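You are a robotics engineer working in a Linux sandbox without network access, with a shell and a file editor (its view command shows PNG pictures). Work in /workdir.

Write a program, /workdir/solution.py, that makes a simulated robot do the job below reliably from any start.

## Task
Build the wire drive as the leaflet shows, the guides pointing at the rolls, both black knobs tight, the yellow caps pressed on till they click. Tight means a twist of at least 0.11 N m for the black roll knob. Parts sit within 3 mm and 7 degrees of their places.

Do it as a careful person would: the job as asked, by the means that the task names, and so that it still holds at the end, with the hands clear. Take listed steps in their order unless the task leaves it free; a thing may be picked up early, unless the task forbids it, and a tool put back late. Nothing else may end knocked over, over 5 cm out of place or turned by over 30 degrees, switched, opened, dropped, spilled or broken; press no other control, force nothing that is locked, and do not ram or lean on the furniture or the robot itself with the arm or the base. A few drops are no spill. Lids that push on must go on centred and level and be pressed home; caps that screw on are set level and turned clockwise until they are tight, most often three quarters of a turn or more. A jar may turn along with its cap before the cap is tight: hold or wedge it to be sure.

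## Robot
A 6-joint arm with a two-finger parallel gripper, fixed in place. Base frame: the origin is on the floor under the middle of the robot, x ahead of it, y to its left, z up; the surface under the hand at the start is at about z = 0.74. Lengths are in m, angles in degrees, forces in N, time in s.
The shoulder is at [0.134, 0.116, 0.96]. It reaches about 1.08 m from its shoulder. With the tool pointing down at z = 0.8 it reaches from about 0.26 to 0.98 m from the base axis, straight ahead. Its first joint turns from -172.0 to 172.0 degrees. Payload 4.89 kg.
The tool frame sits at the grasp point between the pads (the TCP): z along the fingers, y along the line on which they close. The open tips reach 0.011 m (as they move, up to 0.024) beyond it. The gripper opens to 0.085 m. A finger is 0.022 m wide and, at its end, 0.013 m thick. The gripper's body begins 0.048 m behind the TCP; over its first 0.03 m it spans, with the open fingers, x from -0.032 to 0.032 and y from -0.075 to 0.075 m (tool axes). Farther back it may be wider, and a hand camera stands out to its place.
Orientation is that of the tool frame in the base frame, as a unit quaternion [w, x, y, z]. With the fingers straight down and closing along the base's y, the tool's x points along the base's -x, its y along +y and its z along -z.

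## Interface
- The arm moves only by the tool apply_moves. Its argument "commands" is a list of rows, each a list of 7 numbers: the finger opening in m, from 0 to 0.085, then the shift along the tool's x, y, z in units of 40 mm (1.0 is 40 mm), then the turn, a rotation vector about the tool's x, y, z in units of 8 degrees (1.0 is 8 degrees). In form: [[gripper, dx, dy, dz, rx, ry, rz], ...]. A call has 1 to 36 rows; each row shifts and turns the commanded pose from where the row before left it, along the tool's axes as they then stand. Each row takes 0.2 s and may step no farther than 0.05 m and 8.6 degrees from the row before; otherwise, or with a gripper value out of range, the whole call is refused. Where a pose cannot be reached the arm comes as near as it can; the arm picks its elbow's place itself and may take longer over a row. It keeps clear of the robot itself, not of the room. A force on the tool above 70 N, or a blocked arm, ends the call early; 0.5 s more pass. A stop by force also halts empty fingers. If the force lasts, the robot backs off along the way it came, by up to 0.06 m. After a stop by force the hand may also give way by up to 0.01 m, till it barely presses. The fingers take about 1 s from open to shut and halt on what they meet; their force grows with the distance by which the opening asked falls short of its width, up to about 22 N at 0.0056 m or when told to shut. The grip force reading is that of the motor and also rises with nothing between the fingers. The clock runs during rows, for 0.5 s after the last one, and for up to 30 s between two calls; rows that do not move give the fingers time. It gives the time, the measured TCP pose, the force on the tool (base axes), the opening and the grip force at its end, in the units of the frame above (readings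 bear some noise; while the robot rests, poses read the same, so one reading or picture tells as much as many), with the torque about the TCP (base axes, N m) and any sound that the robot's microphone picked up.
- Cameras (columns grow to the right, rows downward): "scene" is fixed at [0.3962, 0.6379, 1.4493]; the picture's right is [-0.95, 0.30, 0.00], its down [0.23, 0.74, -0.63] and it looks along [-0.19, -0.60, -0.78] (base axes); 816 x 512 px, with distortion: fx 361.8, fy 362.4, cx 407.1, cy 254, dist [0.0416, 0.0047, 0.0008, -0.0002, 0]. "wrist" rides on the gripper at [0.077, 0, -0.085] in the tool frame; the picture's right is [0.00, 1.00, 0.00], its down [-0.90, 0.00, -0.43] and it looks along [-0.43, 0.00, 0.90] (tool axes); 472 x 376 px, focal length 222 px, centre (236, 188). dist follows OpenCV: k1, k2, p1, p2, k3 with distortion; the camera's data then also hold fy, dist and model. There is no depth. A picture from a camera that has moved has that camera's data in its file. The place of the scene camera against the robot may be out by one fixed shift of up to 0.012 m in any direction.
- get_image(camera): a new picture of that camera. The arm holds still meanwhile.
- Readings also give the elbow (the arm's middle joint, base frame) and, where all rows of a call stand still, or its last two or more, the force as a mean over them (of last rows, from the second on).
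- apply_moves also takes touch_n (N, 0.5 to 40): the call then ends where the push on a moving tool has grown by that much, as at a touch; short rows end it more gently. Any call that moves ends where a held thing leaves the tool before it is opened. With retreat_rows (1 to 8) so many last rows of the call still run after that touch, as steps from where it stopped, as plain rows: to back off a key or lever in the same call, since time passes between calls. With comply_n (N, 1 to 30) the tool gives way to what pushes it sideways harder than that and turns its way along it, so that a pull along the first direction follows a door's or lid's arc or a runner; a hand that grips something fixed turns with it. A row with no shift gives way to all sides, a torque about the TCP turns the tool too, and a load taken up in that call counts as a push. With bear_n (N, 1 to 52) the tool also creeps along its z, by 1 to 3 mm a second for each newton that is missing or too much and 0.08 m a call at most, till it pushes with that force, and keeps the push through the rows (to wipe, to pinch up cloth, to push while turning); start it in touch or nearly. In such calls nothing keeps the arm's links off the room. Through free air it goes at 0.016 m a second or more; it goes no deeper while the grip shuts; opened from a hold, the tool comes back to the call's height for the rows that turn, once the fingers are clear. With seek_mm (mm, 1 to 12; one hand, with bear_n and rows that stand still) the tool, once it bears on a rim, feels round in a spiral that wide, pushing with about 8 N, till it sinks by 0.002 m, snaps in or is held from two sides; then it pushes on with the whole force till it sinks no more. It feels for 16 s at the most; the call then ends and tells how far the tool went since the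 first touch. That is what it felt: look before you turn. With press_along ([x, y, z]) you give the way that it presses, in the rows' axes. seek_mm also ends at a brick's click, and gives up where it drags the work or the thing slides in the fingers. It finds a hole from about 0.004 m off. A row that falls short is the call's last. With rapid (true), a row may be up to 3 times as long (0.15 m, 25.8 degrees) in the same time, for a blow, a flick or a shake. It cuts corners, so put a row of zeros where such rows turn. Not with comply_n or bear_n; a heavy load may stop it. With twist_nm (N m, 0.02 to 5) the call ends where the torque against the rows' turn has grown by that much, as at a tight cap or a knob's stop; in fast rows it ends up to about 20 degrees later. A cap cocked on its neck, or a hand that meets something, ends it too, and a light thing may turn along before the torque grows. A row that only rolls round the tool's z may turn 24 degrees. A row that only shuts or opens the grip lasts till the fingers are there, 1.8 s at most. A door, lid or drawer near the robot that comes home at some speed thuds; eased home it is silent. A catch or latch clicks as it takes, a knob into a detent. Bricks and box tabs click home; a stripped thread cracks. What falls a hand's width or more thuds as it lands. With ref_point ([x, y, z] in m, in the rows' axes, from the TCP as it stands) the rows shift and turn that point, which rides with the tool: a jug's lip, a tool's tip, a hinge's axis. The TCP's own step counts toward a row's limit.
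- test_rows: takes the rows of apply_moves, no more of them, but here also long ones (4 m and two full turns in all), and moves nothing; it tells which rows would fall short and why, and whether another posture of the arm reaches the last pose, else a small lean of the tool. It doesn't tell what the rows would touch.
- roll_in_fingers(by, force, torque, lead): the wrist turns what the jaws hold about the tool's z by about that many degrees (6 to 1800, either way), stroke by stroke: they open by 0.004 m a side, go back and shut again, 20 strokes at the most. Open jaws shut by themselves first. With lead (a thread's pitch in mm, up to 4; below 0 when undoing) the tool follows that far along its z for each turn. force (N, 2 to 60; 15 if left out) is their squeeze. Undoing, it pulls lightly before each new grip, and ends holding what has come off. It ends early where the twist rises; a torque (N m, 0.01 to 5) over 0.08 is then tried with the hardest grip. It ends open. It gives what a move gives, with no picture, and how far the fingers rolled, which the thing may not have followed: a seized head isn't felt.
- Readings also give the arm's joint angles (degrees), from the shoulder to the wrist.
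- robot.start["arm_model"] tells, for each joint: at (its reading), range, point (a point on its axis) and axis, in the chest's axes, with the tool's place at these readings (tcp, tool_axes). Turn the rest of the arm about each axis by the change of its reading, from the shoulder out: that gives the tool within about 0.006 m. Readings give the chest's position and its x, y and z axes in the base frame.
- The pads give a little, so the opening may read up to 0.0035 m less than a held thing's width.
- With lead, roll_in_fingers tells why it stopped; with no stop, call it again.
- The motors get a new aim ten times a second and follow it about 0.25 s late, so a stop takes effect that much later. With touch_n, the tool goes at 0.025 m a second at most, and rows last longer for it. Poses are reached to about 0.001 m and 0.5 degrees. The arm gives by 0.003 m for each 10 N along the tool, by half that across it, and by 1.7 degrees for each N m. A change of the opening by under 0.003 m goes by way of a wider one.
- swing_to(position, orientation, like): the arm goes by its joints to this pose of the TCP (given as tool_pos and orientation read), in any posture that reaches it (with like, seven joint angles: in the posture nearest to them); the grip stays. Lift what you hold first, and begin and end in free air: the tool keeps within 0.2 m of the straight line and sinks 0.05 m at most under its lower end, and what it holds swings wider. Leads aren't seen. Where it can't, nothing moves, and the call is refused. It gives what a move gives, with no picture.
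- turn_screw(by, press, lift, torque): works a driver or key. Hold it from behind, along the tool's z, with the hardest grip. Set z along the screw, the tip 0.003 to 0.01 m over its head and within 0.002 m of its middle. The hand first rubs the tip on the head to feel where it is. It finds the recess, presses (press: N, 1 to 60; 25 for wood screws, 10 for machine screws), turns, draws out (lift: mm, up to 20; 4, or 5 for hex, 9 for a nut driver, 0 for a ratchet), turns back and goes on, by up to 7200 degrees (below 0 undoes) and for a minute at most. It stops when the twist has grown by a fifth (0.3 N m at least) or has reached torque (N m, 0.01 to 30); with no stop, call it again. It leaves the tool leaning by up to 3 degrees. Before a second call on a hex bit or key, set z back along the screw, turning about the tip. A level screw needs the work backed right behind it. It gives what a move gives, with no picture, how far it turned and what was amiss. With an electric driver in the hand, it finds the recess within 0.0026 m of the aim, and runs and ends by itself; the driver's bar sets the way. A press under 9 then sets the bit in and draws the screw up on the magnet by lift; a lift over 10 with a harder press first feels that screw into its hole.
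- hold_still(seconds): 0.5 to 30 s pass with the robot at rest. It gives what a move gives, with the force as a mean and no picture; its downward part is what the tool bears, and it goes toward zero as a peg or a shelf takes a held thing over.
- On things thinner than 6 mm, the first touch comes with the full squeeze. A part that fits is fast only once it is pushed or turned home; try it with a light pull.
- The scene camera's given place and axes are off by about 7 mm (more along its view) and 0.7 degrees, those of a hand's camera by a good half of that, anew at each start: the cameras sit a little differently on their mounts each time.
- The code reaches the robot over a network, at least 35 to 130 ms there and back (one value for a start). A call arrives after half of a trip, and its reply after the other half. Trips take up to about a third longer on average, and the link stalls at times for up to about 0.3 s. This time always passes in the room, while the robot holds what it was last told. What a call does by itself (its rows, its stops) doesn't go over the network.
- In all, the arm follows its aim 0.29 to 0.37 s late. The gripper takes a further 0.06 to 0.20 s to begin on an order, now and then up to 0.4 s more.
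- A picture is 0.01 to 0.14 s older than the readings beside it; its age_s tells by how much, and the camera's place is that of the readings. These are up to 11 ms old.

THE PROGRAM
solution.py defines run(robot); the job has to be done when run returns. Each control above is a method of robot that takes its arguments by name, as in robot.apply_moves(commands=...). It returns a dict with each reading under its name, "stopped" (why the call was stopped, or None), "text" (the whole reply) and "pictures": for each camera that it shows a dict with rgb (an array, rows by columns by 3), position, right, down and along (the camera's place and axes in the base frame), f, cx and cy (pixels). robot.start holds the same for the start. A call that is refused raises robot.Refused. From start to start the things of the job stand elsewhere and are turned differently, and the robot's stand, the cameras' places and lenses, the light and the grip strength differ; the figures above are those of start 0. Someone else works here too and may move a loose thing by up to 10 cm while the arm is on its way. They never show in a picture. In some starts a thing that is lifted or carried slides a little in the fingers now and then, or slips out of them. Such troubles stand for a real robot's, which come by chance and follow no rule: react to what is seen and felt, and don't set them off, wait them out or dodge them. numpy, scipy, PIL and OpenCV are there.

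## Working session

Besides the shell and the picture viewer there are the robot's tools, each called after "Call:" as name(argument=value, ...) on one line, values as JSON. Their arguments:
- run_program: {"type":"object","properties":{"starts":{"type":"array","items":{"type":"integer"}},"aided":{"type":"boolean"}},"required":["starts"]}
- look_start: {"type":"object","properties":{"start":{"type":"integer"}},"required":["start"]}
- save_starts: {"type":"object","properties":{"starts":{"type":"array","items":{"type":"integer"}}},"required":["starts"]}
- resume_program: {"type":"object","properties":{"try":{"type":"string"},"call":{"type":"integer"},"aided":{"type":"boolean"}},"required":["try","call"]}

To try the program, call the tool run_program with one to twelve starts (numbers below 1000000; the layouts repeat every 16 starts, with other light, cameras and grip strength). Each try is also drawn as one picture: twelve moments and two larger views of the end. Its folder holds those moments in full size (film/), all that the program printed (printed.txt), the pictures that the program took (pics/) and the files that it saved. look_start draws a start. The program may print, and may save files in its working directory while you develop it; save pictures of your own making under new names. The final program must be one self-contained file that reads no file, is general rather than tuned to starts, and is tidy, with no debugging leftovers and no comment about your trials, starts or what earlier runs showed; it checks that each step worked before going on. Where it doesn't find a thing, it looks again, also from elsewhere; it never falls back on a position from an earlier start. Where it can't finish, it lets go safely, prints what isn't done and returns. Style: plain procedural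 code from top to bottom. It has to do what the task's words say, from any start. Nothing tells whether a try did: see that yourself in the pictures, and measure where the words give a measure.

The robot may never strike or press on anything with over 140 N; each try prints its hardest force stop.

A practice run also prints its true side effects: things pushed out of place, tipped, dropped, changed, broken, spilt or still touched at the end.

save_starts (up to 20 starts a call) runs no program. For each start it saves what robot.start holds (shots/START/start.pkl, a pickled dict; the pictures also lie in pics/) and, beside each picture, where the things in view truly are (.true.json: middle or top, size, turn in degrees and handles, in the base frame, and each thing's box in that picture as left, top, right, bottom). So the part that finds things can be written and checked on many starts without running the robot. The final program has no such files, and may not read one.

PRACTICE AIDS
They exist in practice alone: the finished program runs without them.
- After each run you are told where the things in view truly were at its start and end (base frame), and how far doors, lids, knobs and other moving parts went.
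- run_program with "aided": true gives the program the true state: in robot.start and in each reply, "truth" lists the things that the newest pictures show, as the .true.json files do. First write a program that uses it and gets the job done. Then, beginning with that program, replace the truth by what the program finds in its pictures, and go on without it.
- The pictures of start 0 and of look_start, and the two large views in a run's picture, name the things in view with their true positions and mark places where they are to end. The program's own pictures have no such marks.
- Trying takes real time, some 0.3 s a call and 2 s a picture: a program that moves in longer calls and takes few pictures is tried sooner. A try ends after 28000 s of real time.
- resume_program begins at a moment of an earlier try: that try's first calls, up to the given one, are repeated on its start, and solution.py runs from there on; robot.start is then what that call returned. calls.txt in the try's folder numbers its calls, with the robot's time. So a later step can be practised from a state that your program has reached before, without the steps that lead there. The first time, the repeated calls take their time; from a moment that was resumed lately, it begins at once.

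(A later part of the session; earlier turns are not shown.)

```bash
cd /workdir && cat src/00_head.py src/10_shapes.py src/20_arm.py
```

```text
"""Builds the four-roll wire drive in the order of its leaflet.

The wrist camera finds the drive and is calibrated on it. Each part is then found on the bench, gripped, measured
in the fingers, felt into its seat and checked. Shapes are given in mm, all else is in m, radians and N.
The drive's frame lies on its plate, midway between the roll studs: x to the torch, y away from the robot, z up.
"""
from contextlib import suppress
from functools import cache
from itertools import product
from types import SimpleNamespace

import cv2
import numpy as np
from numpy.linalg import inv, norm
from scipy.ndimage import gaussian_filter
from scipy.spatial import ConvexHull
from scipy.spatial.transform import Rotation

DEG = np.pi / 180
UP = np.array([0.0, 0.0, 1.0])


# ---------------------------------------------------------------- poses

def pose(rotation, position):
    frame = np.eye(4)
    frame[:3, :3], frame[:3, 3] = rotation, position
    return frame


def nudge(x=0.0, y=0.0, z=0.0, rx=0.0, ry=0.0, rz=0.0):
    """A shift and a rotation vector as a pose."""
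    return pose(cv2.Rodrigues(np.array([rx, ry, rz], float))[0], [x, y, z])


def carry(frame, points):
    return np.asarray(points) @ frame[:3, :3].T + frame[:3, 3]


def apart(a, b):
    """The distance between two poses, seen from above."""
    return norm(a[:2, 3] - b[:2, 3])


def lattice(x, y, z):
    return np.stack(np.meshgrid(x, y, z), -1).reshape(-1, 3)


def wrap(angle):
    return (angle + np.pi) % (2 * np.pi) - np.pi


def yaw_of(frame):
    return np.arctan2(frame[1, 0], frame[0, 0])


def tool_pose(position, heading, tilt=0.0):
    """Fingers down, leaning by tilt toward the heading and closing across it; the camera rides behind them."""
    return nudge(*position, rz=heading) @ nudge(ry=np.pi - tilt)


def heading_of(tool):
    return np.arctan2(-tool[0, 1], tool[1, 1])


def tilt_of(tool):
    return np.arctan2(-tool[2, 0], -tool[2, 2])


# ---------------------------------------------------------------- shapes, each made of convex solids

def prism(outline, z0, z1):
    return np.array([[x, y, z] for z in (z0, z1) for x, y in outline], float)


def box(x0, x1, y0, y1, z0, z1):
    return prism([(x0, y0), (x1, y0), (x1, y1), (x0, y1)], z0, z1)


def post(x, y, *rings):
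    """An upright solid of revolution through rings of (height, radius)."""
    turns = np.arange(32) * np.pi / 16
    return np.array([[x + r * np.cos(a), y + r * np.sin(a), z] for z, r in rings for a in turns])


def bore(x, y, z, radius):
    """The mouth of a hole, as a thin disc."""
    return post(x, y, (z - 0.3, radius), (z + 0.02, radius))


def rod(*rings):
    """A solid of revolution about x."""
    return post(0, 0, *rings)[:, [2, 0, 1]]


def cradle(start, end, floor, top):
    """A U-shaped rest along x."""
    wall = prism([(10.3, 0), (5.4, 0), (5.4, top - 3), (7, top), (10.3, top)], start, end)[:, [2, 0, 1]]
    return [box(start, end, -10.2, 10.2, 0, floor), wall, wall * [1, -1, 1]]


def make_shape(*pieces):
    """Edges and face planes of pieces of (material, corners)."""
    ends, normals, planes = [], [], []
    solids = [corners / 1000 for _, corners in pieces]
    for solid in solids:
        hull = ConvexHull(solid)
        for a, (face, neighbours) in enumerate(zip(hull.simplices, hull.neighbors)):
            for k, b in enumerate(neighbours):
                if a < b and hull.equations[a, :3] @ hull.equations[b, :3] < 0.9999:
                    ends.append(solid[np.delete(face, k)])
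                    normals.append(hull.equations[[a, b], :3])
        planes.append(np.unique(hull.equations.round(6), axis=0))
    normals = np.array(normals)
    corners = np.vstack(solids)
    return SimpleNamespace(materials=[material for material, _ in pieces], solids=solids, planes=planes,
                           corners=corners, splits=np.cumsum([len(solid) for solid in solids])[:-1],
                           middle=(corners.min(0) + corners.max(0)) / 2, middles=[solid.mean(0) for solid in solids],
                           ends=np.array(ends), normals=normals, sharp=(normals[:, 0] * normals[:, 1]).sum(1) < 0.8)


def drive_shape():
    middle = [box(-110.4, 110.4, -47.8, 115, -7, 0), post(0, -21.2, (0, 3.85), (20.3, 3.85), (21.3, 2.9)),
              box(-11.2, 11.2, 26.1, 28.8, 0, 6.6), box(-5.2, 5.2, 8.2, 10.9, 0, 6.6)]
    half = [box(4.4, 89.5, 48.3, 75.3, 0, 9.7), box(8.5, 11.2, 15.4, 26.1, 0, 6.6),
            post(32, 0, (0, 4.8), (21.9, 4.8)), post(32, 0, (21.9, 2.7), (29.6, 2.7), (30.3, 2)),
            post(16, 64.2, (9.7, 3.9), (33.9, 3.9), (34.8, 3))]
    half += [solid + [0, 18.5, 0] for solid in cradle(76.2, 95.9, 10.5, 18.5)]
    half += [solid[:, [1, 0, 2]] + [70, 0, 0] for solid in cradle(84.7, 107.5, 12.6, 21.2)]
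    return make_shape(*[("steel", solid) for solid in middle + half + [solid * [-1, 1, 1] for solid in half]])


def guide_shape(material):
    return make_shape((material, rod((-28, 6.8), (-12.4, 6.8))), (material, rod((-12.4, 4.6), (8.4, 4.6))),
                      (material, rod((8.4, 6.8), (17, 6.8), (28, 1.9))))


def arm_shape(material, side):
    tab = [(7.9, -12.9), (30.1, -12.9), (21, -36.6), (11.2, -36.6), (7.9, -30)]
    pieces = [(material, post(0, 0, (0, 9.7), (15.5, 9.7))), ("steel", post(16, -29.7, (0.4, 14.2), (12, 14.2))),
              (material, box(7.9, 71.6, -12.9, 1.6, 0, 15.5)), (material, prism(tab, 13, 15.5)),
              ("hole", bore(0, 0, 15.5, 4.3)), ("steel", post(16, -29.7, (15.5, 4.3), (18, 4.3)))]
    return make_shape(*[(name, solid * [side, 1, 1]) for name, solid in pieces])


DRIVE = drive_shape()
DRIVE_HEIGHT = 0.072  # of its plate over the bench
STAND = make_shape(("blue", box(-76, 76, -61, 114, -72, -62)), ("steel", box(-54, 54, -42, 100, -62, -7)),
                   ("black", rod((-149, 26.5), (-54, 26.5)) + [0, 18, -38]))
SHAPES = {
    "block": make_shape(("brass", box(-8, 8, -6.9, 6.9, 0, 29)), ("black", post(0, 0, (29, 3.8), (31.8, 3.8)))),
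    "pinion": make_shape(("brass", post(0, 0, (0, 14), (10, 14))), ("brass", post(0, 0, (10, 8), (20.4, 8))),
                         ("hole", bore(0, 0, 20.4, 4.4))),
    "gear": make_shape(("black", post(0, 0, (0, 24.8), (9, 24.8))), ("black", post(0, 0, (9, 9), (21, 9))),
                       ("steel", bore(0, 0, 21, 8.95)), ("hole", bore(0, 0, 21.02, 5.3))),
    "roll": make_shape(("steel", post(0, 0, (0, 18.3), (11.5, 18.3))), ("hole", bore(0, 0, 11.5, 9.5))),
    "blue guide": guide_shape("blue"),
    "brass guide": guide_shape("brass"),
    "knob": make_shape(("black", post(0, 0, (0, 11.7), (8, 11.7))), ("black", post(0, 0, (8, 12.4), (17.3, 12.4)))),
    "red arm": arm_shape("red", -1),
    "green arm": arm_shape("green", 1),
    "tensioner": make_shape(("orange", rod((-28, 7.3), (-13.5, 7.3))), ("steel", rod((-13.5, 5), (10.8, 5))),
                            ("steel", rod((10.8, 7), (19.2, 7))), ("steel", rod((19.2, 3.3), (27.5, 3.3)))),
    "cap": make_shape(("yellow", post(0, 0, (0, 8), (11.5, 8)))),
    "dog hole": make_shape(("black", post(0, 0, (0, 9.5), (0.3, 9.5)))),
}
RODS = ("blue guide", "brass guide", "tensioner")
ARMS = ("red arm", "green arm")


def tip_depth(opening):
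    """How far the fingertips reach beyond the TCP; their links swing them outward as they shut."""
    return np.sqrt(0.0575 ** 2 - (opening / 2 - 0.0057) ** 2) - 0.033


def hand_solids(opening):
    """The pads, links and palm of the gripper in the tool's frame."""
    y, z = 500 * opening, 1000 * tip_depth(opening)
    sides = [(11, [(y, z), (y + 8, z), (y + 8, z - 38), (y, z - 38)]),
             (14, [(y + 6, z - 17), (y + 13, z - 17), (y + 33, z - 48), (y + 30, z - 58), (y + 1, z - 46)]),
             (20, [(y + 1, z - 40), (y + 14, z - 40), (y + 14, z - 52), (20, -80), (6, -75)]),
             (14, [(y + 33, z - 48), (y + 18, z - 52), (45, -90), (70, -90), (66, -62)])]
    finger = [prism(outline, -width, width)[:, [2, 0, 1]] for width, outline in sides]
    palm = [box(-21, 21, -22, 22, -80, -62), box(-38, 38, -42, 42, -100, -76)]
    return [solid / 1000 for solid in finger + [solid * [1, -1, 1] for solid in finger] + palm]


# ---------------------------------------------------------------- moving the arm

OPEN = 0.085
SHOULDER = np.array([0.06, 0.0, 0.96])
ROLL_LIMIT = 172 * DEG


def swivel(point):
    """The first joint's angle with the wrist over this point."""
    x, y, _ = point - SHOULDER
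    return np.arctan2(y, x) - np.arcsin(0.134 / max(np.hypot(x, y), 0.2))


def reachable(tool, spare=0.012):
    """Whether the arm is long enough, with some to spare, and the wrist can roll that far."""
    wrist = tool[:3, 3] - 0.242 * tool[:3, 2]
    angle = swivel(wrist)
    side = np.array([-np.sin(angle), np.cos(angle), 0])
    link = np.cross(side, tool[:3, 2])
    link /= norm(link)
    stretch = norm(wrist + 0.1 * link - 0.134 * side - SHOULDER)
    return 0.22 < stretch < 0.817 - spare and link @ tool[:3, 0] > np.cos(ROLL_LIMIT + 0.2 * DEG)


def take_reading(job, reply):
    w, x, y, z = reply["orientation"]
    job.reply, job.clicked = reply, job.clicked or "snap" in reply["text"]
    job.at = pose(Rotation.from_quat([x, y, z, w]).as_matrix(), reply["tool_pos"] + job.bias)
    return reply


def send(job, poses, rest=0, **options):
    """Moves through poses that lie a row apart, then rests for some rows. Returns why it stopped, if it did."""
    rows = []
    for target in poses:
        step = inv(job.aim) @ target
        turn = Rotation.from_matrix(step[:3, :3]).as_rotvec()
        rows.append([job.grip, *(step[:3, 3] / 0.04).tolist(), *(turn / (8 * DEG)).tolist()])
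        job.aim = target
    rows += [[job.grip, 0, 0, 0, 0, 0, 0]] * rest
    for first in range(0, len(rows), 36):
        if take_reading(job, job.robot.apply_moves(commands=rows[first:first + 36], **options))["stopped"]:
            break
    if job.reply["stopped"] or "bear_n" in options or norm(job.at[:3, 3] - job.aim[:3, 3]) > 0.012:
        job.aim = job.at
    return job.reply["stopped"]


def path(start, end, step=0.045):
    """Poses along a straight line; the heading turns the way that the wrist's range allows."""
    a, b = start[:3, 3], end[:3, 3]
    roll_a, roll_b = wrap(heading_of(start) - swivel(a)), wrap(heading_of(end) - swivel(b))
    tilt_a, tilt_b = tilt_of(start), tilt_of(end)
    turn = abs(roll_b - roll_a + swivel(b) - swivel(a)) + abs(tilt_b - tilt_a)
    count = int(max(norm(b - a) / step, turn / (7 * DEG))) + 1
    while True:
        poses = [start]
        for s in np.arange(1, count + 1) / count:
            point = a + s * (b - a)
            heading = swivel(point) + roll_a + s * (roll_b - roll_a)
            poses.append(tool_pose(point, heading, tilt_a + s * (tilt_b - tilt_a)))
        if all(np.trace(p[:3, :3].T @ q[:3, :3]) > 1 + 2 * np.cos(8.3 * DEG) for p, q in zip(poses, poses[1:])):
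            return poses[1:]
        count += 1


def move(job, *targets, step=0.045, rest=0, **options):
    poses = [job.aim]
    for target in targets:
        poses += path(poses[-1], target, step)
    return send(job, poses[1:], rest, **options)


def settle(job, target, within=0.0006, tries=4):
    """Moves to a pose in free air and trims what the readings show to be amiss."""
    for _ in range(tries):
        if move(job, target, rest=2):
            return
        miss = inv(target) @ job.at
        turn = Rotation.from_matrix(miss[:3, :3]).as_rotvec()
        job.aim = target @ nudge(*miss[:3, 3] * 0.5, *turn * 0.5)
        if norm(job.at[:2, 3] - target[:2, 3]) < within and norm(turn) < 0.5 * DEG:
            return


def raised(tool, height):
    """The pose at no less than this height."""
    return nudge(z=max(height - tool[2, 3], 0)) @ tool


def drawn_in(tool):
    """The pose, moved toward the robot till it is within reach."""
    inward = (SHOULDER - tool[:3, 3]) * [1, 1, 0]
    for distance in np.arange(0, 0.3, 0.005):
        nearer = nudge(*inward * distance / norm(inward)) @ tool
        if reachable(nearer, 0.004):
            return nearer
    return tool


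def travel(job, target, rest=2):
    """Goes up, across above everything on the bench, and down."""
    height = job.bench + 0.155
    corners = [drawn_in(raised(job.aim, height)), drawn_in(raised(target, height)), target]
    poses = [job.aim]
    for corner in corners:
        if norm(corner - poses[-1]) > 1e-4:
            poses += [drawn_in(p) for p in path(poses[-1], corner, 0.04)]
    stopped = send(job, poses[1:], rest)
    if stopped:
        raise RuntimeError("the arm was stopped on its way: " + stopped)


def set_grip(job, opening):
    job.grip = float(np.clip(opening, 0, OPEN))
    send(job, [], rest=3)
```

```bash
cd /workdir && cat src/30_see.py src/40_drive.py src/50_parts.py
```

```text
# ---------------------------------------------------------------- pictures and shapes in them

MOUNT = nudge(0.077, 0, -0.085, ry=-25.45 * DEG) @ nudge(rz=np.pi / 2)
TONES = np.float32([[1 / 3, 1, 0], [1 / 3, -1, -1], [1 / 3, 0, 1]])  # brightness, redness and blueness from log RGB


def camera_pose(shot):
    axes = np.column_stack([shot["right"], shot["down"], shot["along"]])
    return pose(Rotation.from_matrix(axes).as_matrix(), shot["position"])


def project(picture, frame, points):
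    """The pixels of points whose frame is given in the camera's."""
    seen = carry(frame, points)
    flat = seen[:, :2] / np.maximum(seen[:, 2:], 0.005)
    return flat * (1 + picture.bulge * (flat ** 2).sum(1, keepdims=True)) * picture.focal + picture.centre


def paint(canvas, pixels, value):
    outline = cv2.convexHull(np.clip(pixels * 16, -1e6, 1e6).round().astype(np.int32))
    cv2.fillConvexPoly(canvas, outline, value, shift=4)


def make_picture(shot):
    rgb = np.asarray(shot["rgb"], np.float32)
    return SimpleNamespace(rgb=rgb, given=camera_pose(shot), focal=shot["f"], bulge=shot.get("dist", [0])[0],
                           centre=np.array([shot["cx"], shot["cy"]]) - 0.5, covered=np.zeros(rgb.shape[:2], bool))


def wrist_picture(job, shot, opening):
    """A picture with the pose of the tool that took it and the pixels that the hand covers."""
    picture = make_picture(shot)
    picture.tool = picture.given @ inv(MOUNT)
    picture.camera, picture.wood = picture.given @ job.mount, job.wood
    covered = np.zeros(picture.covered.shape, np.uint8)
    for solid in hand_solids(opening):
        paint(covered, project(picture, inv(MOUNT @ job.mount), solid), 1)
    margin = 5 if job.views else 21
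    picture.covered = cv2.dilate(covered, np.ones((margin, margin), np.uint8)) > 0
    return picture


def snap(job):
    """Takes a wrist picture. The camera's pose is the finer reading, so the tool's readings are tied to it."""
    picture = wrist_picture(job, job.robot.get_image(camera="wrist")["pictures"]["wrist"], job.reply["opening"])
    change = picture.tool[:3, 3] - job.at[:3, 3]
    job.bias = job.bias + change
    job.at, job.aim = nudge(*change) @ job.at, nudge(*change) @ job.aim
    return picture


def view_pose(job, target, heading, distance, slant=0.0, tilt=0.0):
    """The tool's pose with the camera at this distance from the target, looking at it slant off the vertical."""
    ray = [np.sin(slant) * np.cos(heading), np.sin(slant) * np.sin(heading), -np.cos(slant)]
    tool = tool_pose(target - distance * np.array(ray), heading, tilt) @ nudge(*-MOUNT[:3, 3])
    return raised(tool, job.bench + 0.145)


def look_at(job, target, heading, distance, slant=0.0, tilt=0.0):
    """Takes a picture of the target, from farther inward and more aslant if the wanted pose is out of reach."""
    outward = np.arctan2(target[1], target[0] - SHOULDER[0])
    views = [view_pose(job, target, heading, distance, slant, tilt)]
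    views += [view_pose(job, target, outward, distance, a * DEG, max(a - 10, 0) * DEG) for a in range(10, 55, 5)]
    travel(job, next((view for view in views if reachable(view)), drawn_in(views[-1])))
    return snap(job)


def in_view(picture, pixels, margin=4):
    rows, columns = picture.covered.shape
    inside = ((pixels >= margin) & (pixels < [columns - 1 - margin, rows - 1 - margin])).all(1)
    x, y = pixels[inside].round().astype(int).T
    inside[inside] = ~picture.covered[y, x]
    return inside


def behind(shape, points, eye):
    """Which points the shape hides from the eye."""
    hidden = np.zeros(len(points), bool)
    rays = eye - points
    for planes in shape.planes:
        gap = points @ planes[:, :3].T + planes[:, 3] + 5e-5
        rate = rays @ planes[:, :3].T
        crossing = -gap / np.where(np.abs(rate) < 1e-12, 1e-12, rate)
        hidden |= np.where(rate >= 0, crossing, 1).min(1) > np.maximum(np.where(rate < 0, crossing, 0).max(1), 0)
    return hidden


def outline(picture, shape, frame):
    """Points on the shape's visible edges, with their pixels and the edges' normals in the picture."""
    eye = inv(frame)[:3, 3]
    facing = np.einsum("ijk,ik->ij", shape.normals, eye - shape.ends[:, 0]) > 0
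    ends = shape.ends[(facing[:, 0] != facing[:, 1]) | (shape.sharp & facing[:, 0])]
    lengths = norm(ends[:, 1] - ends[:, 0], axis=1)
    marks = np.cumsum(lengths)
    spots = np.arange(0, marks[-1], max(marks[-1] / 1500, norm(eye) / picture.focal))
    edge = np.searchsorted(marks, spots)
    along = (ends[edge, 1] - ends[edge, 0]) / lengths[edge, None]
    points = ends[edge, 0] + along * (marks[edge] - spots)[:, None]
    pixels = project(picture, frame, points)
    tangents = (project(picture, frame, points + 1e-5 * along) - pixels) * norm(eye) / picture.focal / 1e-5
    keep = in_view(picture, pixels) & (norm(tangents, axis=1) > 0.3)
    keep[keep] = ~behind(shape, points[keep], eye)
    normals = tangents[keep, ::-1] * [1, -1]
    return points[keep], pixels[keep], normals / norm(normals, axis=1, keepdims=True)


def sample(image, pixels):
    return cv2.remap(image, pixels.astype(np.float32), None, cv2.INTER_CUBIC, borderMode=cv2.BORDER_REPLICATE)


def best_shift(picture, pixels, normals, reach):
    """The shift in the picture that lays an outline on the most contrast."""
    steps = np.arange(-reach, reach + 1)
    shifts = np.stack(np.meshgrid(steps, steps), -1).reshape(-1, 2)
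    few = slice(None, None, len(pixels) // 400 + 1)
    spots, across = pixels[few, None] + shifts, 0.8 * normals[few, None]
    contrast = norm(sample(picture.rgb, spots + across) - sample(picture.rgb, spots - across), axis=2)
    return shifts[(contrast / (contrast + 30)).mean(0).argmax()]


def nearest_edges(picture, pixels, normals, spread):
    """For each pixel, the offset along its normal to the likeliest edge, and how clear that edge is (0 to 1)."""
    steps = np.arange(-np.ceil(2.5 * spread) - 1, np.ceil(2.5 * spread) + 1.1, 0.5)
    lines = pixels[:, None] + steps[:, None] * normals[:, None]
    aside = 0.8 * normals[:, None, ::-1] * [1, -1]
    profile = (sample(picture.rgb, lines - aside) + sample(picture.rgb, lines) + sample(picture.rgb, lines + aside)) / 3
    slope = norm(profile[:, 2:] - profile[:, :-2], axis=2)
    left, middle, right = slope[:, :-2], slope[:, 1:-1], slope[:, 2:]
    peaks = (middle > left) & (middle >= right) & (middle > 4)
    offsets = steps[2:-2] + 0.25 * peaks * (left - right) / np.minimum(left - 2 * middle + right, -1e-6)
    clarity = peaks * middle / (middle + 25)
    best = np.arange(len(pixels)), (clarity * np.exp(-0.3 * (offsets / spread) ** 2)).argmax(1)
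    return offsets[best], clarity[best]


def fit_edges(shape, pictures, frame_in, spreads, reach=0, first=None):
    """Finds the numbers x, each about as small as its spread, for which frame_in(picture, x) lays the shape's
    edges on those of the pictures. Returns them and the support, the share of the outline that is found."""
    spreads = np.array(spreads, float)
    x = np.zeros(len(spreads)) if first is None else np.array(first, float)
    support = 0.0
    for spread in (2, 1.5, 1, 0.7, 0.6, 0.5):
        slopes, gaps, clarities = [], [], []
        for picture in pictures:
            points, pixels, normals = outline(picture, shape, frame_in(picture, x))
            if len(points) < 10:
                continue
            shift = best_shift(picture, pixels, normals, reach) if reach else np.zeros(2)
            offsets, clarity = nearest_edges(picture, pixels + shift, normals, spread)
            moved = [project(picture, frame_in(picture, x + 1e-6 * unit), points) for unit in np.eye(len(x))]
            slopes.append(((np.array(moved) - pixels) * normals).sum(2).T * spreads / 1e-6)
            gaps.append(offsets + normals @ shift)
            clarities.append(clarity)
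        if not slopes:
            return x, 0.0
        slopes, gaps, clarity = np.vstack(slopes), np.concatenate(gaps), np.concatenate(clarities)
        misses = np.zeros(len(gaps)) if reach else gaps
        for _ in range(6):
            weighted = slopes.T * clarity / (1 + 1.7 * (misses / spread) ** 2) ** 2
            change = np.linalg.solve(weighted @ slopes + np.eye(len(x)), weighted @ gaps - x / spreads)
            misses = gaps - slopes @ change
        x, reach = x + change * spreads, 0
        support = np.mean(clarity * (np.abs(misses) < 0.7))
    return x, support


# ---------------------------------------------------------------- finding the drive

PLATE_MIDDLE = np.array([0, 0.0336, 0])


def plate_guesses(picture, height, middle, span, cell):
    """Poses of the drive where the picture shows a grey rectangle of its plate's size amid wood, best first."""
    steps = np.arange(-span, span, cell)
    grid = np.stack(np.meshgrid(middle[0] + steps, middle[1] + steps, [height]), -1)[:, :, 0]
    frame = inv(picture.given)
    pixels = project(picture, frame, grid.reshape(-1, 3))
    seen = (in_view(picture, pixels, 1) & (carry(frame, grid.reshape(-1, 3))[:, 2] > 0.05)).reshape(grid.shape[:2])
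    rgb = np.maximum(sample(picture.rgb, np.clip(pixels, -9, 9999).reshape(*grid.shape[:2], 2)), 0) + 8
    warmth = np.log(rgb[..., 0] / rgb[..., 2])
    in_reach = np.abs(norm(grid[..., :2], axis=2) - 0.68) < 0.33
    warmth = np.clip(warmth - np.percentile(warmth[seen & in_reach], 70), -0.45, 0.1)
    layers = np.dstack([seen, seen * warmth, seen * warmth ** 2, seen * np.log(rgb[..., 1])]).astype(np.float32)
    x, y = np.meshgrid(*2 * [np.arange(-round(0.17 / cell), round(0.17 / cell) + 1) * cell])
    scores, yaws = [], np.arange(0, 180, 4) * DEG
    for yaw in yaws:
        outside = np.maximum(np.abs(x * np.cos(yaw) + y * np.sin(yaw)) - 0.110,
                             np.abs(y * np.cos(yaw) - x * np.sin(yaw)) - 0.081)
        means = []
        for zone in (outside < 0, (outside < 0) & (outside > -0.015), (outside > 0) & (outside < 0.015)):
            sums = cv2.filter2D(layers, -1, np.float32(zone / zone.sum()), borderType=cv2.BORDER_CONSTANT)
            means.append(np.moveaxis(sums / np.maximum(sums[..., :1], 0.6), 2, 0))
        plate, rim, around = means
        unevenness = np.sqrt(np.maximum(plate[2] - plate[1] ** 2, 0))
        odd_brightness = np.maximum(np.abs(plate[3] - around[3] + 0.25) - 0.35, 0)
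        score = around[1] - rim[1] - unevenness - odd_brightness
        scores.append(np.where(np.minimum(plate[0], around[0]) > 0.999, score, -1))
    scores = np.array(scores) - ~in_reach
    guesses = []
    while len(guesses) < 3 and scores.max() > 0.03:
        k, row, column = np.unravel_index(scores.argmax(), scores.shape)
        centre = grid[row, column]
        yaw = yaws[k] + np.pi * (centre[1] * np.cos(yaws[k]) < centre[0] * np.sin(yaws[k]))
        guesses.append(nudge(*centre, rz=yaw) @ nudge(*-PLATE_MIDDLE))
        scores[:, norm(grid - centre, axis=2) < 0.15] = -1
    return guesses


def wood_tones(drive, picture):
    """The tones of the bench on either side of the drive, in this light."""
    spots = lattice(np.r_[-0.4:-0.16:0.005, 0.16:0.4:0.005], np.r_[-0.08:0.24:0.005], -DRIVE_HEIGHT)
    pixels = project(picture, inv(picture.given) @ drive, spots)
    x, y = pixels[in_view(picture, pixels)].round().astype(int).T
    return np.median(np.log(picture.rgb[y, x] + 10) @ TONES, axis=0)


def measure_drive(job, guess):
    """Fits the drive's pose and the camera's mounting together, to views from several sides."""
    centre = carry(guess, PLATE_MIDDLE)
    picture = look_at(job, centre, yaw_of(guess) + np.pi / 2, 0.3, 8 * DEG)
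    guesses = plate_guesses(picture, centre[2], centre, 0.3, 0.003)
    if not guesses:
        return False
    drive, pictures, x = guesses[0], [picture], None

    def frame_in(picture, x):
        return inv(picture.given @ nudge(*x[4:])) @ drive @ nudge(*x[:3], rz=x[3])

    spreads = [0.01, 0.01, 0.005, 0.05, 0.003, 0.003, 0.006, 0.008, 0.008, 0.008]
    x, support = fit_edges(DRIVE, pictures, frame_in, spreads, reach=8)
    x, support = fit_edges(DRIVE, pictures, frame_in, spreads, first=x)
    if support < 0.25:
        return False
    for turn, distance, slant, tilt in [(0, 0.18, 38, 24), (90, 0.18, 15, 0), (90, 0.18, 38, 24), (0, 0.17, -4, -22),
                                        (-90, 0.18, 15, 0), (-90, 0.18, 38, 24)]:
        heading = yaw_of(drive) + (90 + turn) * DEG
        pictures.append(look_at(job, carry(drive, [0, 0.025, 0]), heading, distance, slant * DEG, tilt * DEG))
        x, support = fit_edges(DRIVE, pictures, frame_in, spreads, reach=9, first=x)
    x, support = fit_edges(DRIVE, pictures, frame_in, spreads, first=x)
    if support < 0.25:
        return False
    job.drive, job.mount, job.views = drive @ nudge(*x[:3], rz=x[3]), nudge(*x[4:]), pictures[1:]
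    job.bench, job.wood = job.drive[2, 3] - DRIVE_HEIGHT, wood_tones(job.drive, picture)
    return True


def find_drive(job):
    """Tries what the scene camera suggests, then searches round the robot with the wrist camera."""
    height = job.bench + DRIVE_HEIGHT
    scene = make_picture(job.robot.start["pictures"]["scene"])
    if any(measure_drive(job, guess) for guess in plate_guesses(scene, height, [0, 0], 1.15, 0.006)):
        return
    first = np.arctan2(*job.robot.start["tool_pos"][1::-1])
    for turn in (0, 35, -35, 70, -70, 105, -105):
        azimuth = np.clip(first + turn * DEG, -130 * DEG, 140 * DEG)
        centre = np.array([0.68 * np.cos(azimuth), 0.68 * np.sin(azimuth), height])
        picture = look_at(job, centre, azimuth, 0.42, 15 * DEG)
        if any(measure_drive(job, guess) for guess in plate_guesses(picture, height, centre, 0.6, 0.005)):
            return
    raise RuntimeError("the drive was not found")


def start_job(robot):
    job = SimpleNamespace(robot=robot, bias=np.zeros(3), grip=OPEN, mount=np.eye(4), views=[], wood=None, bench=0.74,
                          loose=[], fitted=[], held=None, stray=None, lost=set(), misses=[], failed=[], clicked=False, setbacks=0)
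    take_reading(job, robot.start)
    job.aim = job.at
    return job


# ---------------------------------------------------------------- finding the parts

# Each material's shades: their share, then the means and spreads of their three tones, all in hundredths.
SHADES = {
    "wood": [(88, -2, 0, 0, 10, 2, 3), (3, 15, -4, 3, 15, 3, 4), (9, -30, 1, -1, 20, 3, 4)],
    "steel": [(10, -50, 2, -1, 18, 5, 6), (20, -21, -5, 8, 18, 4, 4), (50, 24, -9, 14, 22, 4, 5), (20, 50, 0, 1, 20, 3, 4)],
    "black": [(24, -114, 0, 2, 45, 5, 8), (76, -78, -8, 14, 32, 4, 5)],
    "brass": [(28, -91, 20, -62, 25, 6, 18), (31, -58, 11, -43, 20, 5, 13), (21, -17, 4, -35, 22, 4, 12),
              (20, 16, -4, -15, 22, 5, 13)],
    "blue": [(100, -32, -45, 60, 28, 12, 14)],
    "red": [(23, -94, 76, -2, 28, 20, 8), (77, -28, 62, 9, 16, 18, 5)],
    "green": [(49, -60, -76, -33, 35, 17, 8), (51, -18, -56, -20, 14, 12, 6)],
    "orange": [(32, -44, 45, -47, 30, 8, 13), (68, -12, 29, -29, 17, 11, 11)],
    "yellow": [(28, -55, 8, -76, 22, 4, 19), (39, 0, -1, -43, 16, 4, 17), (33, 1, 3, -69, 14, 3, 13)],
}
# The ways that each part can lie: the turn (degrees about x and y) from upright, and the range of yaws that differ.
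RESTS = {
    "block": [(0, 0, 180), (0, 90, 360), (90, 0, 360)],
    "pinion": [(0, 0, 1), (0, 180, 1), (0, 90, 360), (0, 120, 360)],
    "gear": [(0, 0, 1), (0, 180, 1), (0, 90, 360), (0, 142, 360)],
    "roll": [(0, 0, 1), (0, 90, 180)],
    "knob": [(0, 0, 1), (0, 90, 180)],
    "cap": [(0, 0, 1), (0, 90, 180)],
    "red arm": [(0, 0, 360), (180, 0, 360), (-90, 0, 360)],
    "green arm": [(0, 0, 360), (180, 0, 360), (-90, 0, 360)],
    "blue guide": [(0, 0, 360)], "brass guide": [(0, 0, 360)], "tensioner": [(0, 0, 360)],
    "dog hole": [(0, 0, 1)],
}
BORDER = 120


def tones_of(picture):
    """Each pixel's brightness, redness and blueness against those of the wood round about.
    A channel that is burnt out is given the value that it would have on wood."""
    rgb = cv2.GaussianBlur(picture.rgb, (0, 0), 0.6)
    logs, burnt = np.log(rgb + 10), rgb > 247
    tones = logs @ TONES
    wood = (np.abs(tones - picture.wood) < [0.7, 0.1, 0.14]).all(2) & ~picture.covered & ~burnt.any(2)
    usual = np.median(np.vstack([tones[wood][::7], picture.wood]), axis=0).astype(np.float32)
    tint = np.float32([usual[1], 0, usual[2]])
    tones = np.where(burnt, (logs - tint).max(2, keepdims=True) + tint, logs) @ TONES
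    for leeway in ([0.7, 0.07, 0.1], [0.4, 0.05, 0.07]):
        wood = (np.abs(tones - usual) < leeway).all(2) & ~picture.covered
        sums = np.dstack([tones * wood[..., None], wood]).astype(np.float32)
        overall = sums.mean((0, 1)) + np.float32([*picture.wood, 1]) / 1000
        sums = cv2.blur(cv2.blur(sums, (61, 61)), (61, 61)) + 0.01 * overall
        usual = sums[..., :3] / sums[..., 3:]
    return tones - usual


def edge_field(image, faint):
    """Each pixel's edge as a complex number: the strength (0 to 1) at twice the angle of its normal."""
    slope = (cv2.Sobel(image, cv2.CV_32F, 1, 0) + 1j * cv2.Sobel(image, cv2.CV_32F, 0, 1)).reshape(*image.shape[:2], -1)
    return (slope ** 2).sum(2) / ((np.abs(slope) ** 2).sum(2) + faint ** 2)


def evidence_in(picture):
    """Padded maps of how much more (up to 1) or less (down to -1) each pixel looks like a material than like wood,
    of the edges, and of what is seen."""
    tones, likelihoods = 100 * tones_of(picture), {}
    for material, shades in SHADES.items():
        likelihoods[material] = sum(
            shade[0] / shade[4:].prod() * (1 + (tones - shade[1:4]) ** 2 @ shade[4:] ** -2 / 12) ** -7.5
            for shade in np.float32(shades))
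    floor = 0.05 * sum(likelihoods.values()) + 1e-8
    wood = likelihoods.pop("wood") + floor
    maps = {material: np.log((likelihood + floor) / wood) / 3 for material, likelihood in likelihoods.items()}
    maps["any"] = np.max(list(maps.values()), axis=0)
    maps["steel"] = np.maximum(maps["steel"], -0.35)  # it mirrors the wood
    edges = edge_field(cv2.GaussianBlur(picture.rgb, (0, 0), 0.6), 90)
    maps.update(across=edges.real, aslant=edges.imag, seen=1)
    return {key: np.pad(np.float32(value * ~picture.covered), BORDER) for key, value in maps.items()}


def cover(picture, things):
    """Marks the pixels that these things take up."""
    covered = np.zeros(picture.covered.shape, np.uint8)
    for thing in things:
        for solid in thing.shape.solids:
            paint(covered, project(picture, inv(picture.camera) @ thing.frame, solid), 1)
    picture.covered = picture.covered | (cv2.dilate(covered, np.ones((5, 5), np.uint8)) > 0)


def at_height(picture, pixels, height):
    """The points at this height that pixels show."""
    flat = (pixels - picture.centre) / picture.focal
    rays = flat @ picture.camera[:3, :2].T + picture.camera[:3, 2]
    return picture.camera[:3, 3] + rays * (height - picture.camera[2, 3]) / np.minimum(rays[..., 2:], -0.05)


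def disc(radius):
    return cv2.getStructuringElement(cv2.MORPH_ELLIPSE, (2 * radius + 1, 2 * radius + 1))


def stencil(picture, shape, frame):
    """A small map of which material shows where, counted from 1, and the place of its corner in the padded maps."""
    pixels = project(picture, inv(picture.camera) @ frame, shape.corners) + BORDER
    corner = np.floor(pixels.min(0)).astype(int) - 5
    labels = np.zeros(np.minimum(np.ceil(pixels.max(0)).astype(int) - corner + 6, 400)[::-1], np.uint8)
    pieces = np.split(pixels - corner, shape.splits)
    toward = picture.camera[:3, 3] - frame[:3, 3]
    for k in np.argsort(carry(frame, shape.middles) @ (toward / norm(toward) + 2 * UP)):
        paint(labels, pieces[k], shape.materials.index(shape.materials[k]) + 1)
    return labels, corner


def match(picture, evidence, name, frame, reach):
    """Shifts a part over the bench by up to reach pixels, to where its colours and edges fit best, and rates it."""
    shape = SHAPES[name]
    part = SimpleNamespace(name=name, shape=shape, frame=frame, score=-np.inf, seen=0, fill=0, clutter=1)
    labels, corner = stencil(picture, shape, frame)
    (x0, y0), (x1, y1) = corner - reach, corner + labels.shape[::-1] + reach
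    if min(x0, y0) < 0 or y1 > evidence["seen"].shape[0] or x1 > evidence["seen"].shape[1]:
        return part
    middle = carry(inv(picture.camera), middle_of(part))
    edges = edge_field(labels, 0.1) * 0.0018 * picture.focal / middle[2]
    wanted = {material: labels == shape.materials.index(material) + 1 for material in shape.materials if material != "hole"}
    wanted.update(across=edges.real, aslant=edges.imag)
    scores = cv2.matchTemplate(np.dstack([evidence[key][y0:y1, x0:x1] for key in wanted]),
                               np.dstack(list(wanted.values())).astype(np.float32), cv2.TM_CCORR)
    _, part.score, _, (x, y) = cv2.minMaxLoc(scores)
    window = np.s_[y0 + y:y0 + y + labels.shape[0], x0 + x:x0 + x + labels.shape[1]]
    inside, seen = np.uint8(labels > 0), evidence["seen"][window]
    rim = cv2.dilate(inside, disc(5)) - cv2.dilate(inside, disc(2))
    part.seen = (seen * inside).sum() / inside.sum()
    part.fill = part.score / ((seen * (inside + np.abs(edges))).sum() + 1)
    part.clutter = (rim * (evidence["any"][window] > 0.4)).sum() / ((seen * rim).sum() + 1)
    pixel = project(picture, np.eye(4), middle[None])[0] + [x - reach, y - reach]
    part.frame = nudge(*at_height(picture, pixel, middle_of(part)[2]) - middle_of(part)) @ frame
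    return part


def middle_of(part):
    return carry(part.frame, part.shape.middle)


def lying(name, rest, yaw, point):
    """The frame of a part that lies in this way with its middle over a point."""
    frame = nudge(rz=yaw) @ nudge(rx=rest[0] * DEG, ry=rest[1] * DEG)
    corners = carry(frame, SHAPES[name].corners)
    return nudge(*point - [*(corners.max(0) + corners.min(0))[:2] / 2, corners[:, 2].min()]) @ frame


def sharpen(picture, part):
    """Refines a resting part's place by its edges."""
    first = part.frame

    def frame_for(x):
        return nudge(*first[:3, 3] + [x[0], x[1], 0], rz=x[2]) @ pose(first[:3, :3], 0)

    x, part.support = fit_edges(part.shape, [picture], lambda _, x: inv(picture.camera) @ frame_for(x),
                                [0.002, 0.002, 0.1])
    part.frame = frame_for(x)


def best_lying(job, picture, evidence, name, rest, centre, reach):
    """The best match of a part that lies in this way round a pixel, over all yaws."""
    def trial(yaw):
        frame = lying(name, rest, yaw * DEG, at_height(picture, centre, job.bench))
        pixels = project(picture, inv(picture.camera) @ frame, SHAPES[name].corners)
        wanted, now = at_height(picture, np.array([centre, (pixels.min(0) + pixels.max(0)) / 2]), job.bench + 0.009)
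        return match(picture, evidence, name, nudge(*wanted - now) @ frame, reach)

    def retrial(part, turn):
        middle = middle_of(part)
        return match(picture, evidence, name, nudge(*middle, rz=turn * DEG) @ nudge(*-middle) @ part.frame, 4)

    trials = sorted(map(trial, range(0, rest[2], 20)), key=lambda part: -part.score)[:2]
    trials = [retrial(part, turn) for part in trials for turn in ((0, -7, 7) if rest[2] > 1 else (0,))]
    best = max(trials, key=lambda part: part.score)
    best.upright = rest[:2] == (0, 0)
    return best


def identify(job, picture, evidence, blob):
    """The part that best explains a blob of pixels. Parts stand upright, unless one of their kind was lost."""
    rows, columns = np.nonzero(blob)
    centre = np.array([columns.min() + columns.max(), rows.min() + rows.max()]) / 2
    middle = at_height(picture, centre, job.bench + 0.009)
    scale = picture.focal / carry(inv(picture.camera), middle)[2]
    within = {key: value[rows + BORDER, columns + BORDER] for key, value in evidence.items()}
    found = []
    for name, rests in RESTS.items():
        size, likeness = np.ptp(SHAPES[name].corners, axis=0) * scale, within[SHAPES[name].materials[0]]
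        share = ((likeness > 0.4) & (likeness > within["any"] - 0.25)).sum() / size[:2].prod()
        if (0.06 < share or name == "roll") and 0.25 < len(rows) / size[:2].prod() < 9:
            reach = int(np.clip(abs(max(np.ptp(rows), np.ptp(columns)) - size.max()) / 2, 0.005 * scale, 36)) + 2
            found += [best_lying(job, picture, evidence, name, rest, centre, reach)
                      for rest in (rests if name in job.lost else rests[:1])]
    return max(found, key=lambda part: part.score * (1 if part.upright else 0.92), default=None)


def find_parts(job, picture, near=None, radius=np.inf):
    """The parts that the picture shows on the bench, or on so much of it."""
    cover(picture, fixtures(job))
    evidence, inner = evidence_in(picture), np.s_[BORDER:-BORDER, BORDER:-BORDER]
    foreign = (evidence["any"] > 0.4) | (np.hypot(evidence["across"], evidence["aslant"]) > 0.5)
    foreign = cv2.morphologyEx(np.uint8(foreign), cv2.MORPH_CLOSE, disc(3))[inner]
    pixels = np.moveaxis(np.indices(foreign.shape)[::-1], 0, -1)
    points = at_height(picture, pixels, job.bench + 0.009)
    grain = carry(inv(picture.camera), points)[..., 2] / picture.focal
    u, v, _ = np.moveaxis(carry(inv(job.drive), points), -1, 0)
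    thickness = cv2.distanceTransform(foreign, cv2.DIST_L2, 3) * grain
    foreign[cv2.distanceTransform(np.uint8(thickness < 0.036), cv2.DIST_L2, 3) * grain < 0.042] = 0
    untried = (np.abs(u) < 0.68) & (-0.22 < v) & (v < 0.38) & (grain < 0.0023)
    if near is not None:
        untried &= norm(points - near, axis=2) < radius
    parts = []
    while (seeds := thickness * foreign * untried).max() > 0.0052:
        seed = np.unravel_index(seeds.argmax(), seeds.shape)
        span = norm(points - points[seed], axis=2)
        blobs = cv2.connectedComponents(foreign * (span < 0.075))[1]
        part = identify(job, picture, evidence, blobs == blobs[seed])
        if part and part.fill > 0.2 and part.clutter < 0.35:
            sharpen(picture, part)
            part.grain = grain[seed]
            parts.append(part)
            taken = np.zeros_like(foreign)
            for solid in part.shape.solids:
                paint(taken, project(picture, inv(picture.camera) @ part.frame, solid), 1)
            foreign[cv2.dilate(taken, disc(4)) > 0] = 0
            untried &= span > 0.008
        else:
            untried &= (span > 0.04) | (blobs != blobs[seed])
    return parts
```

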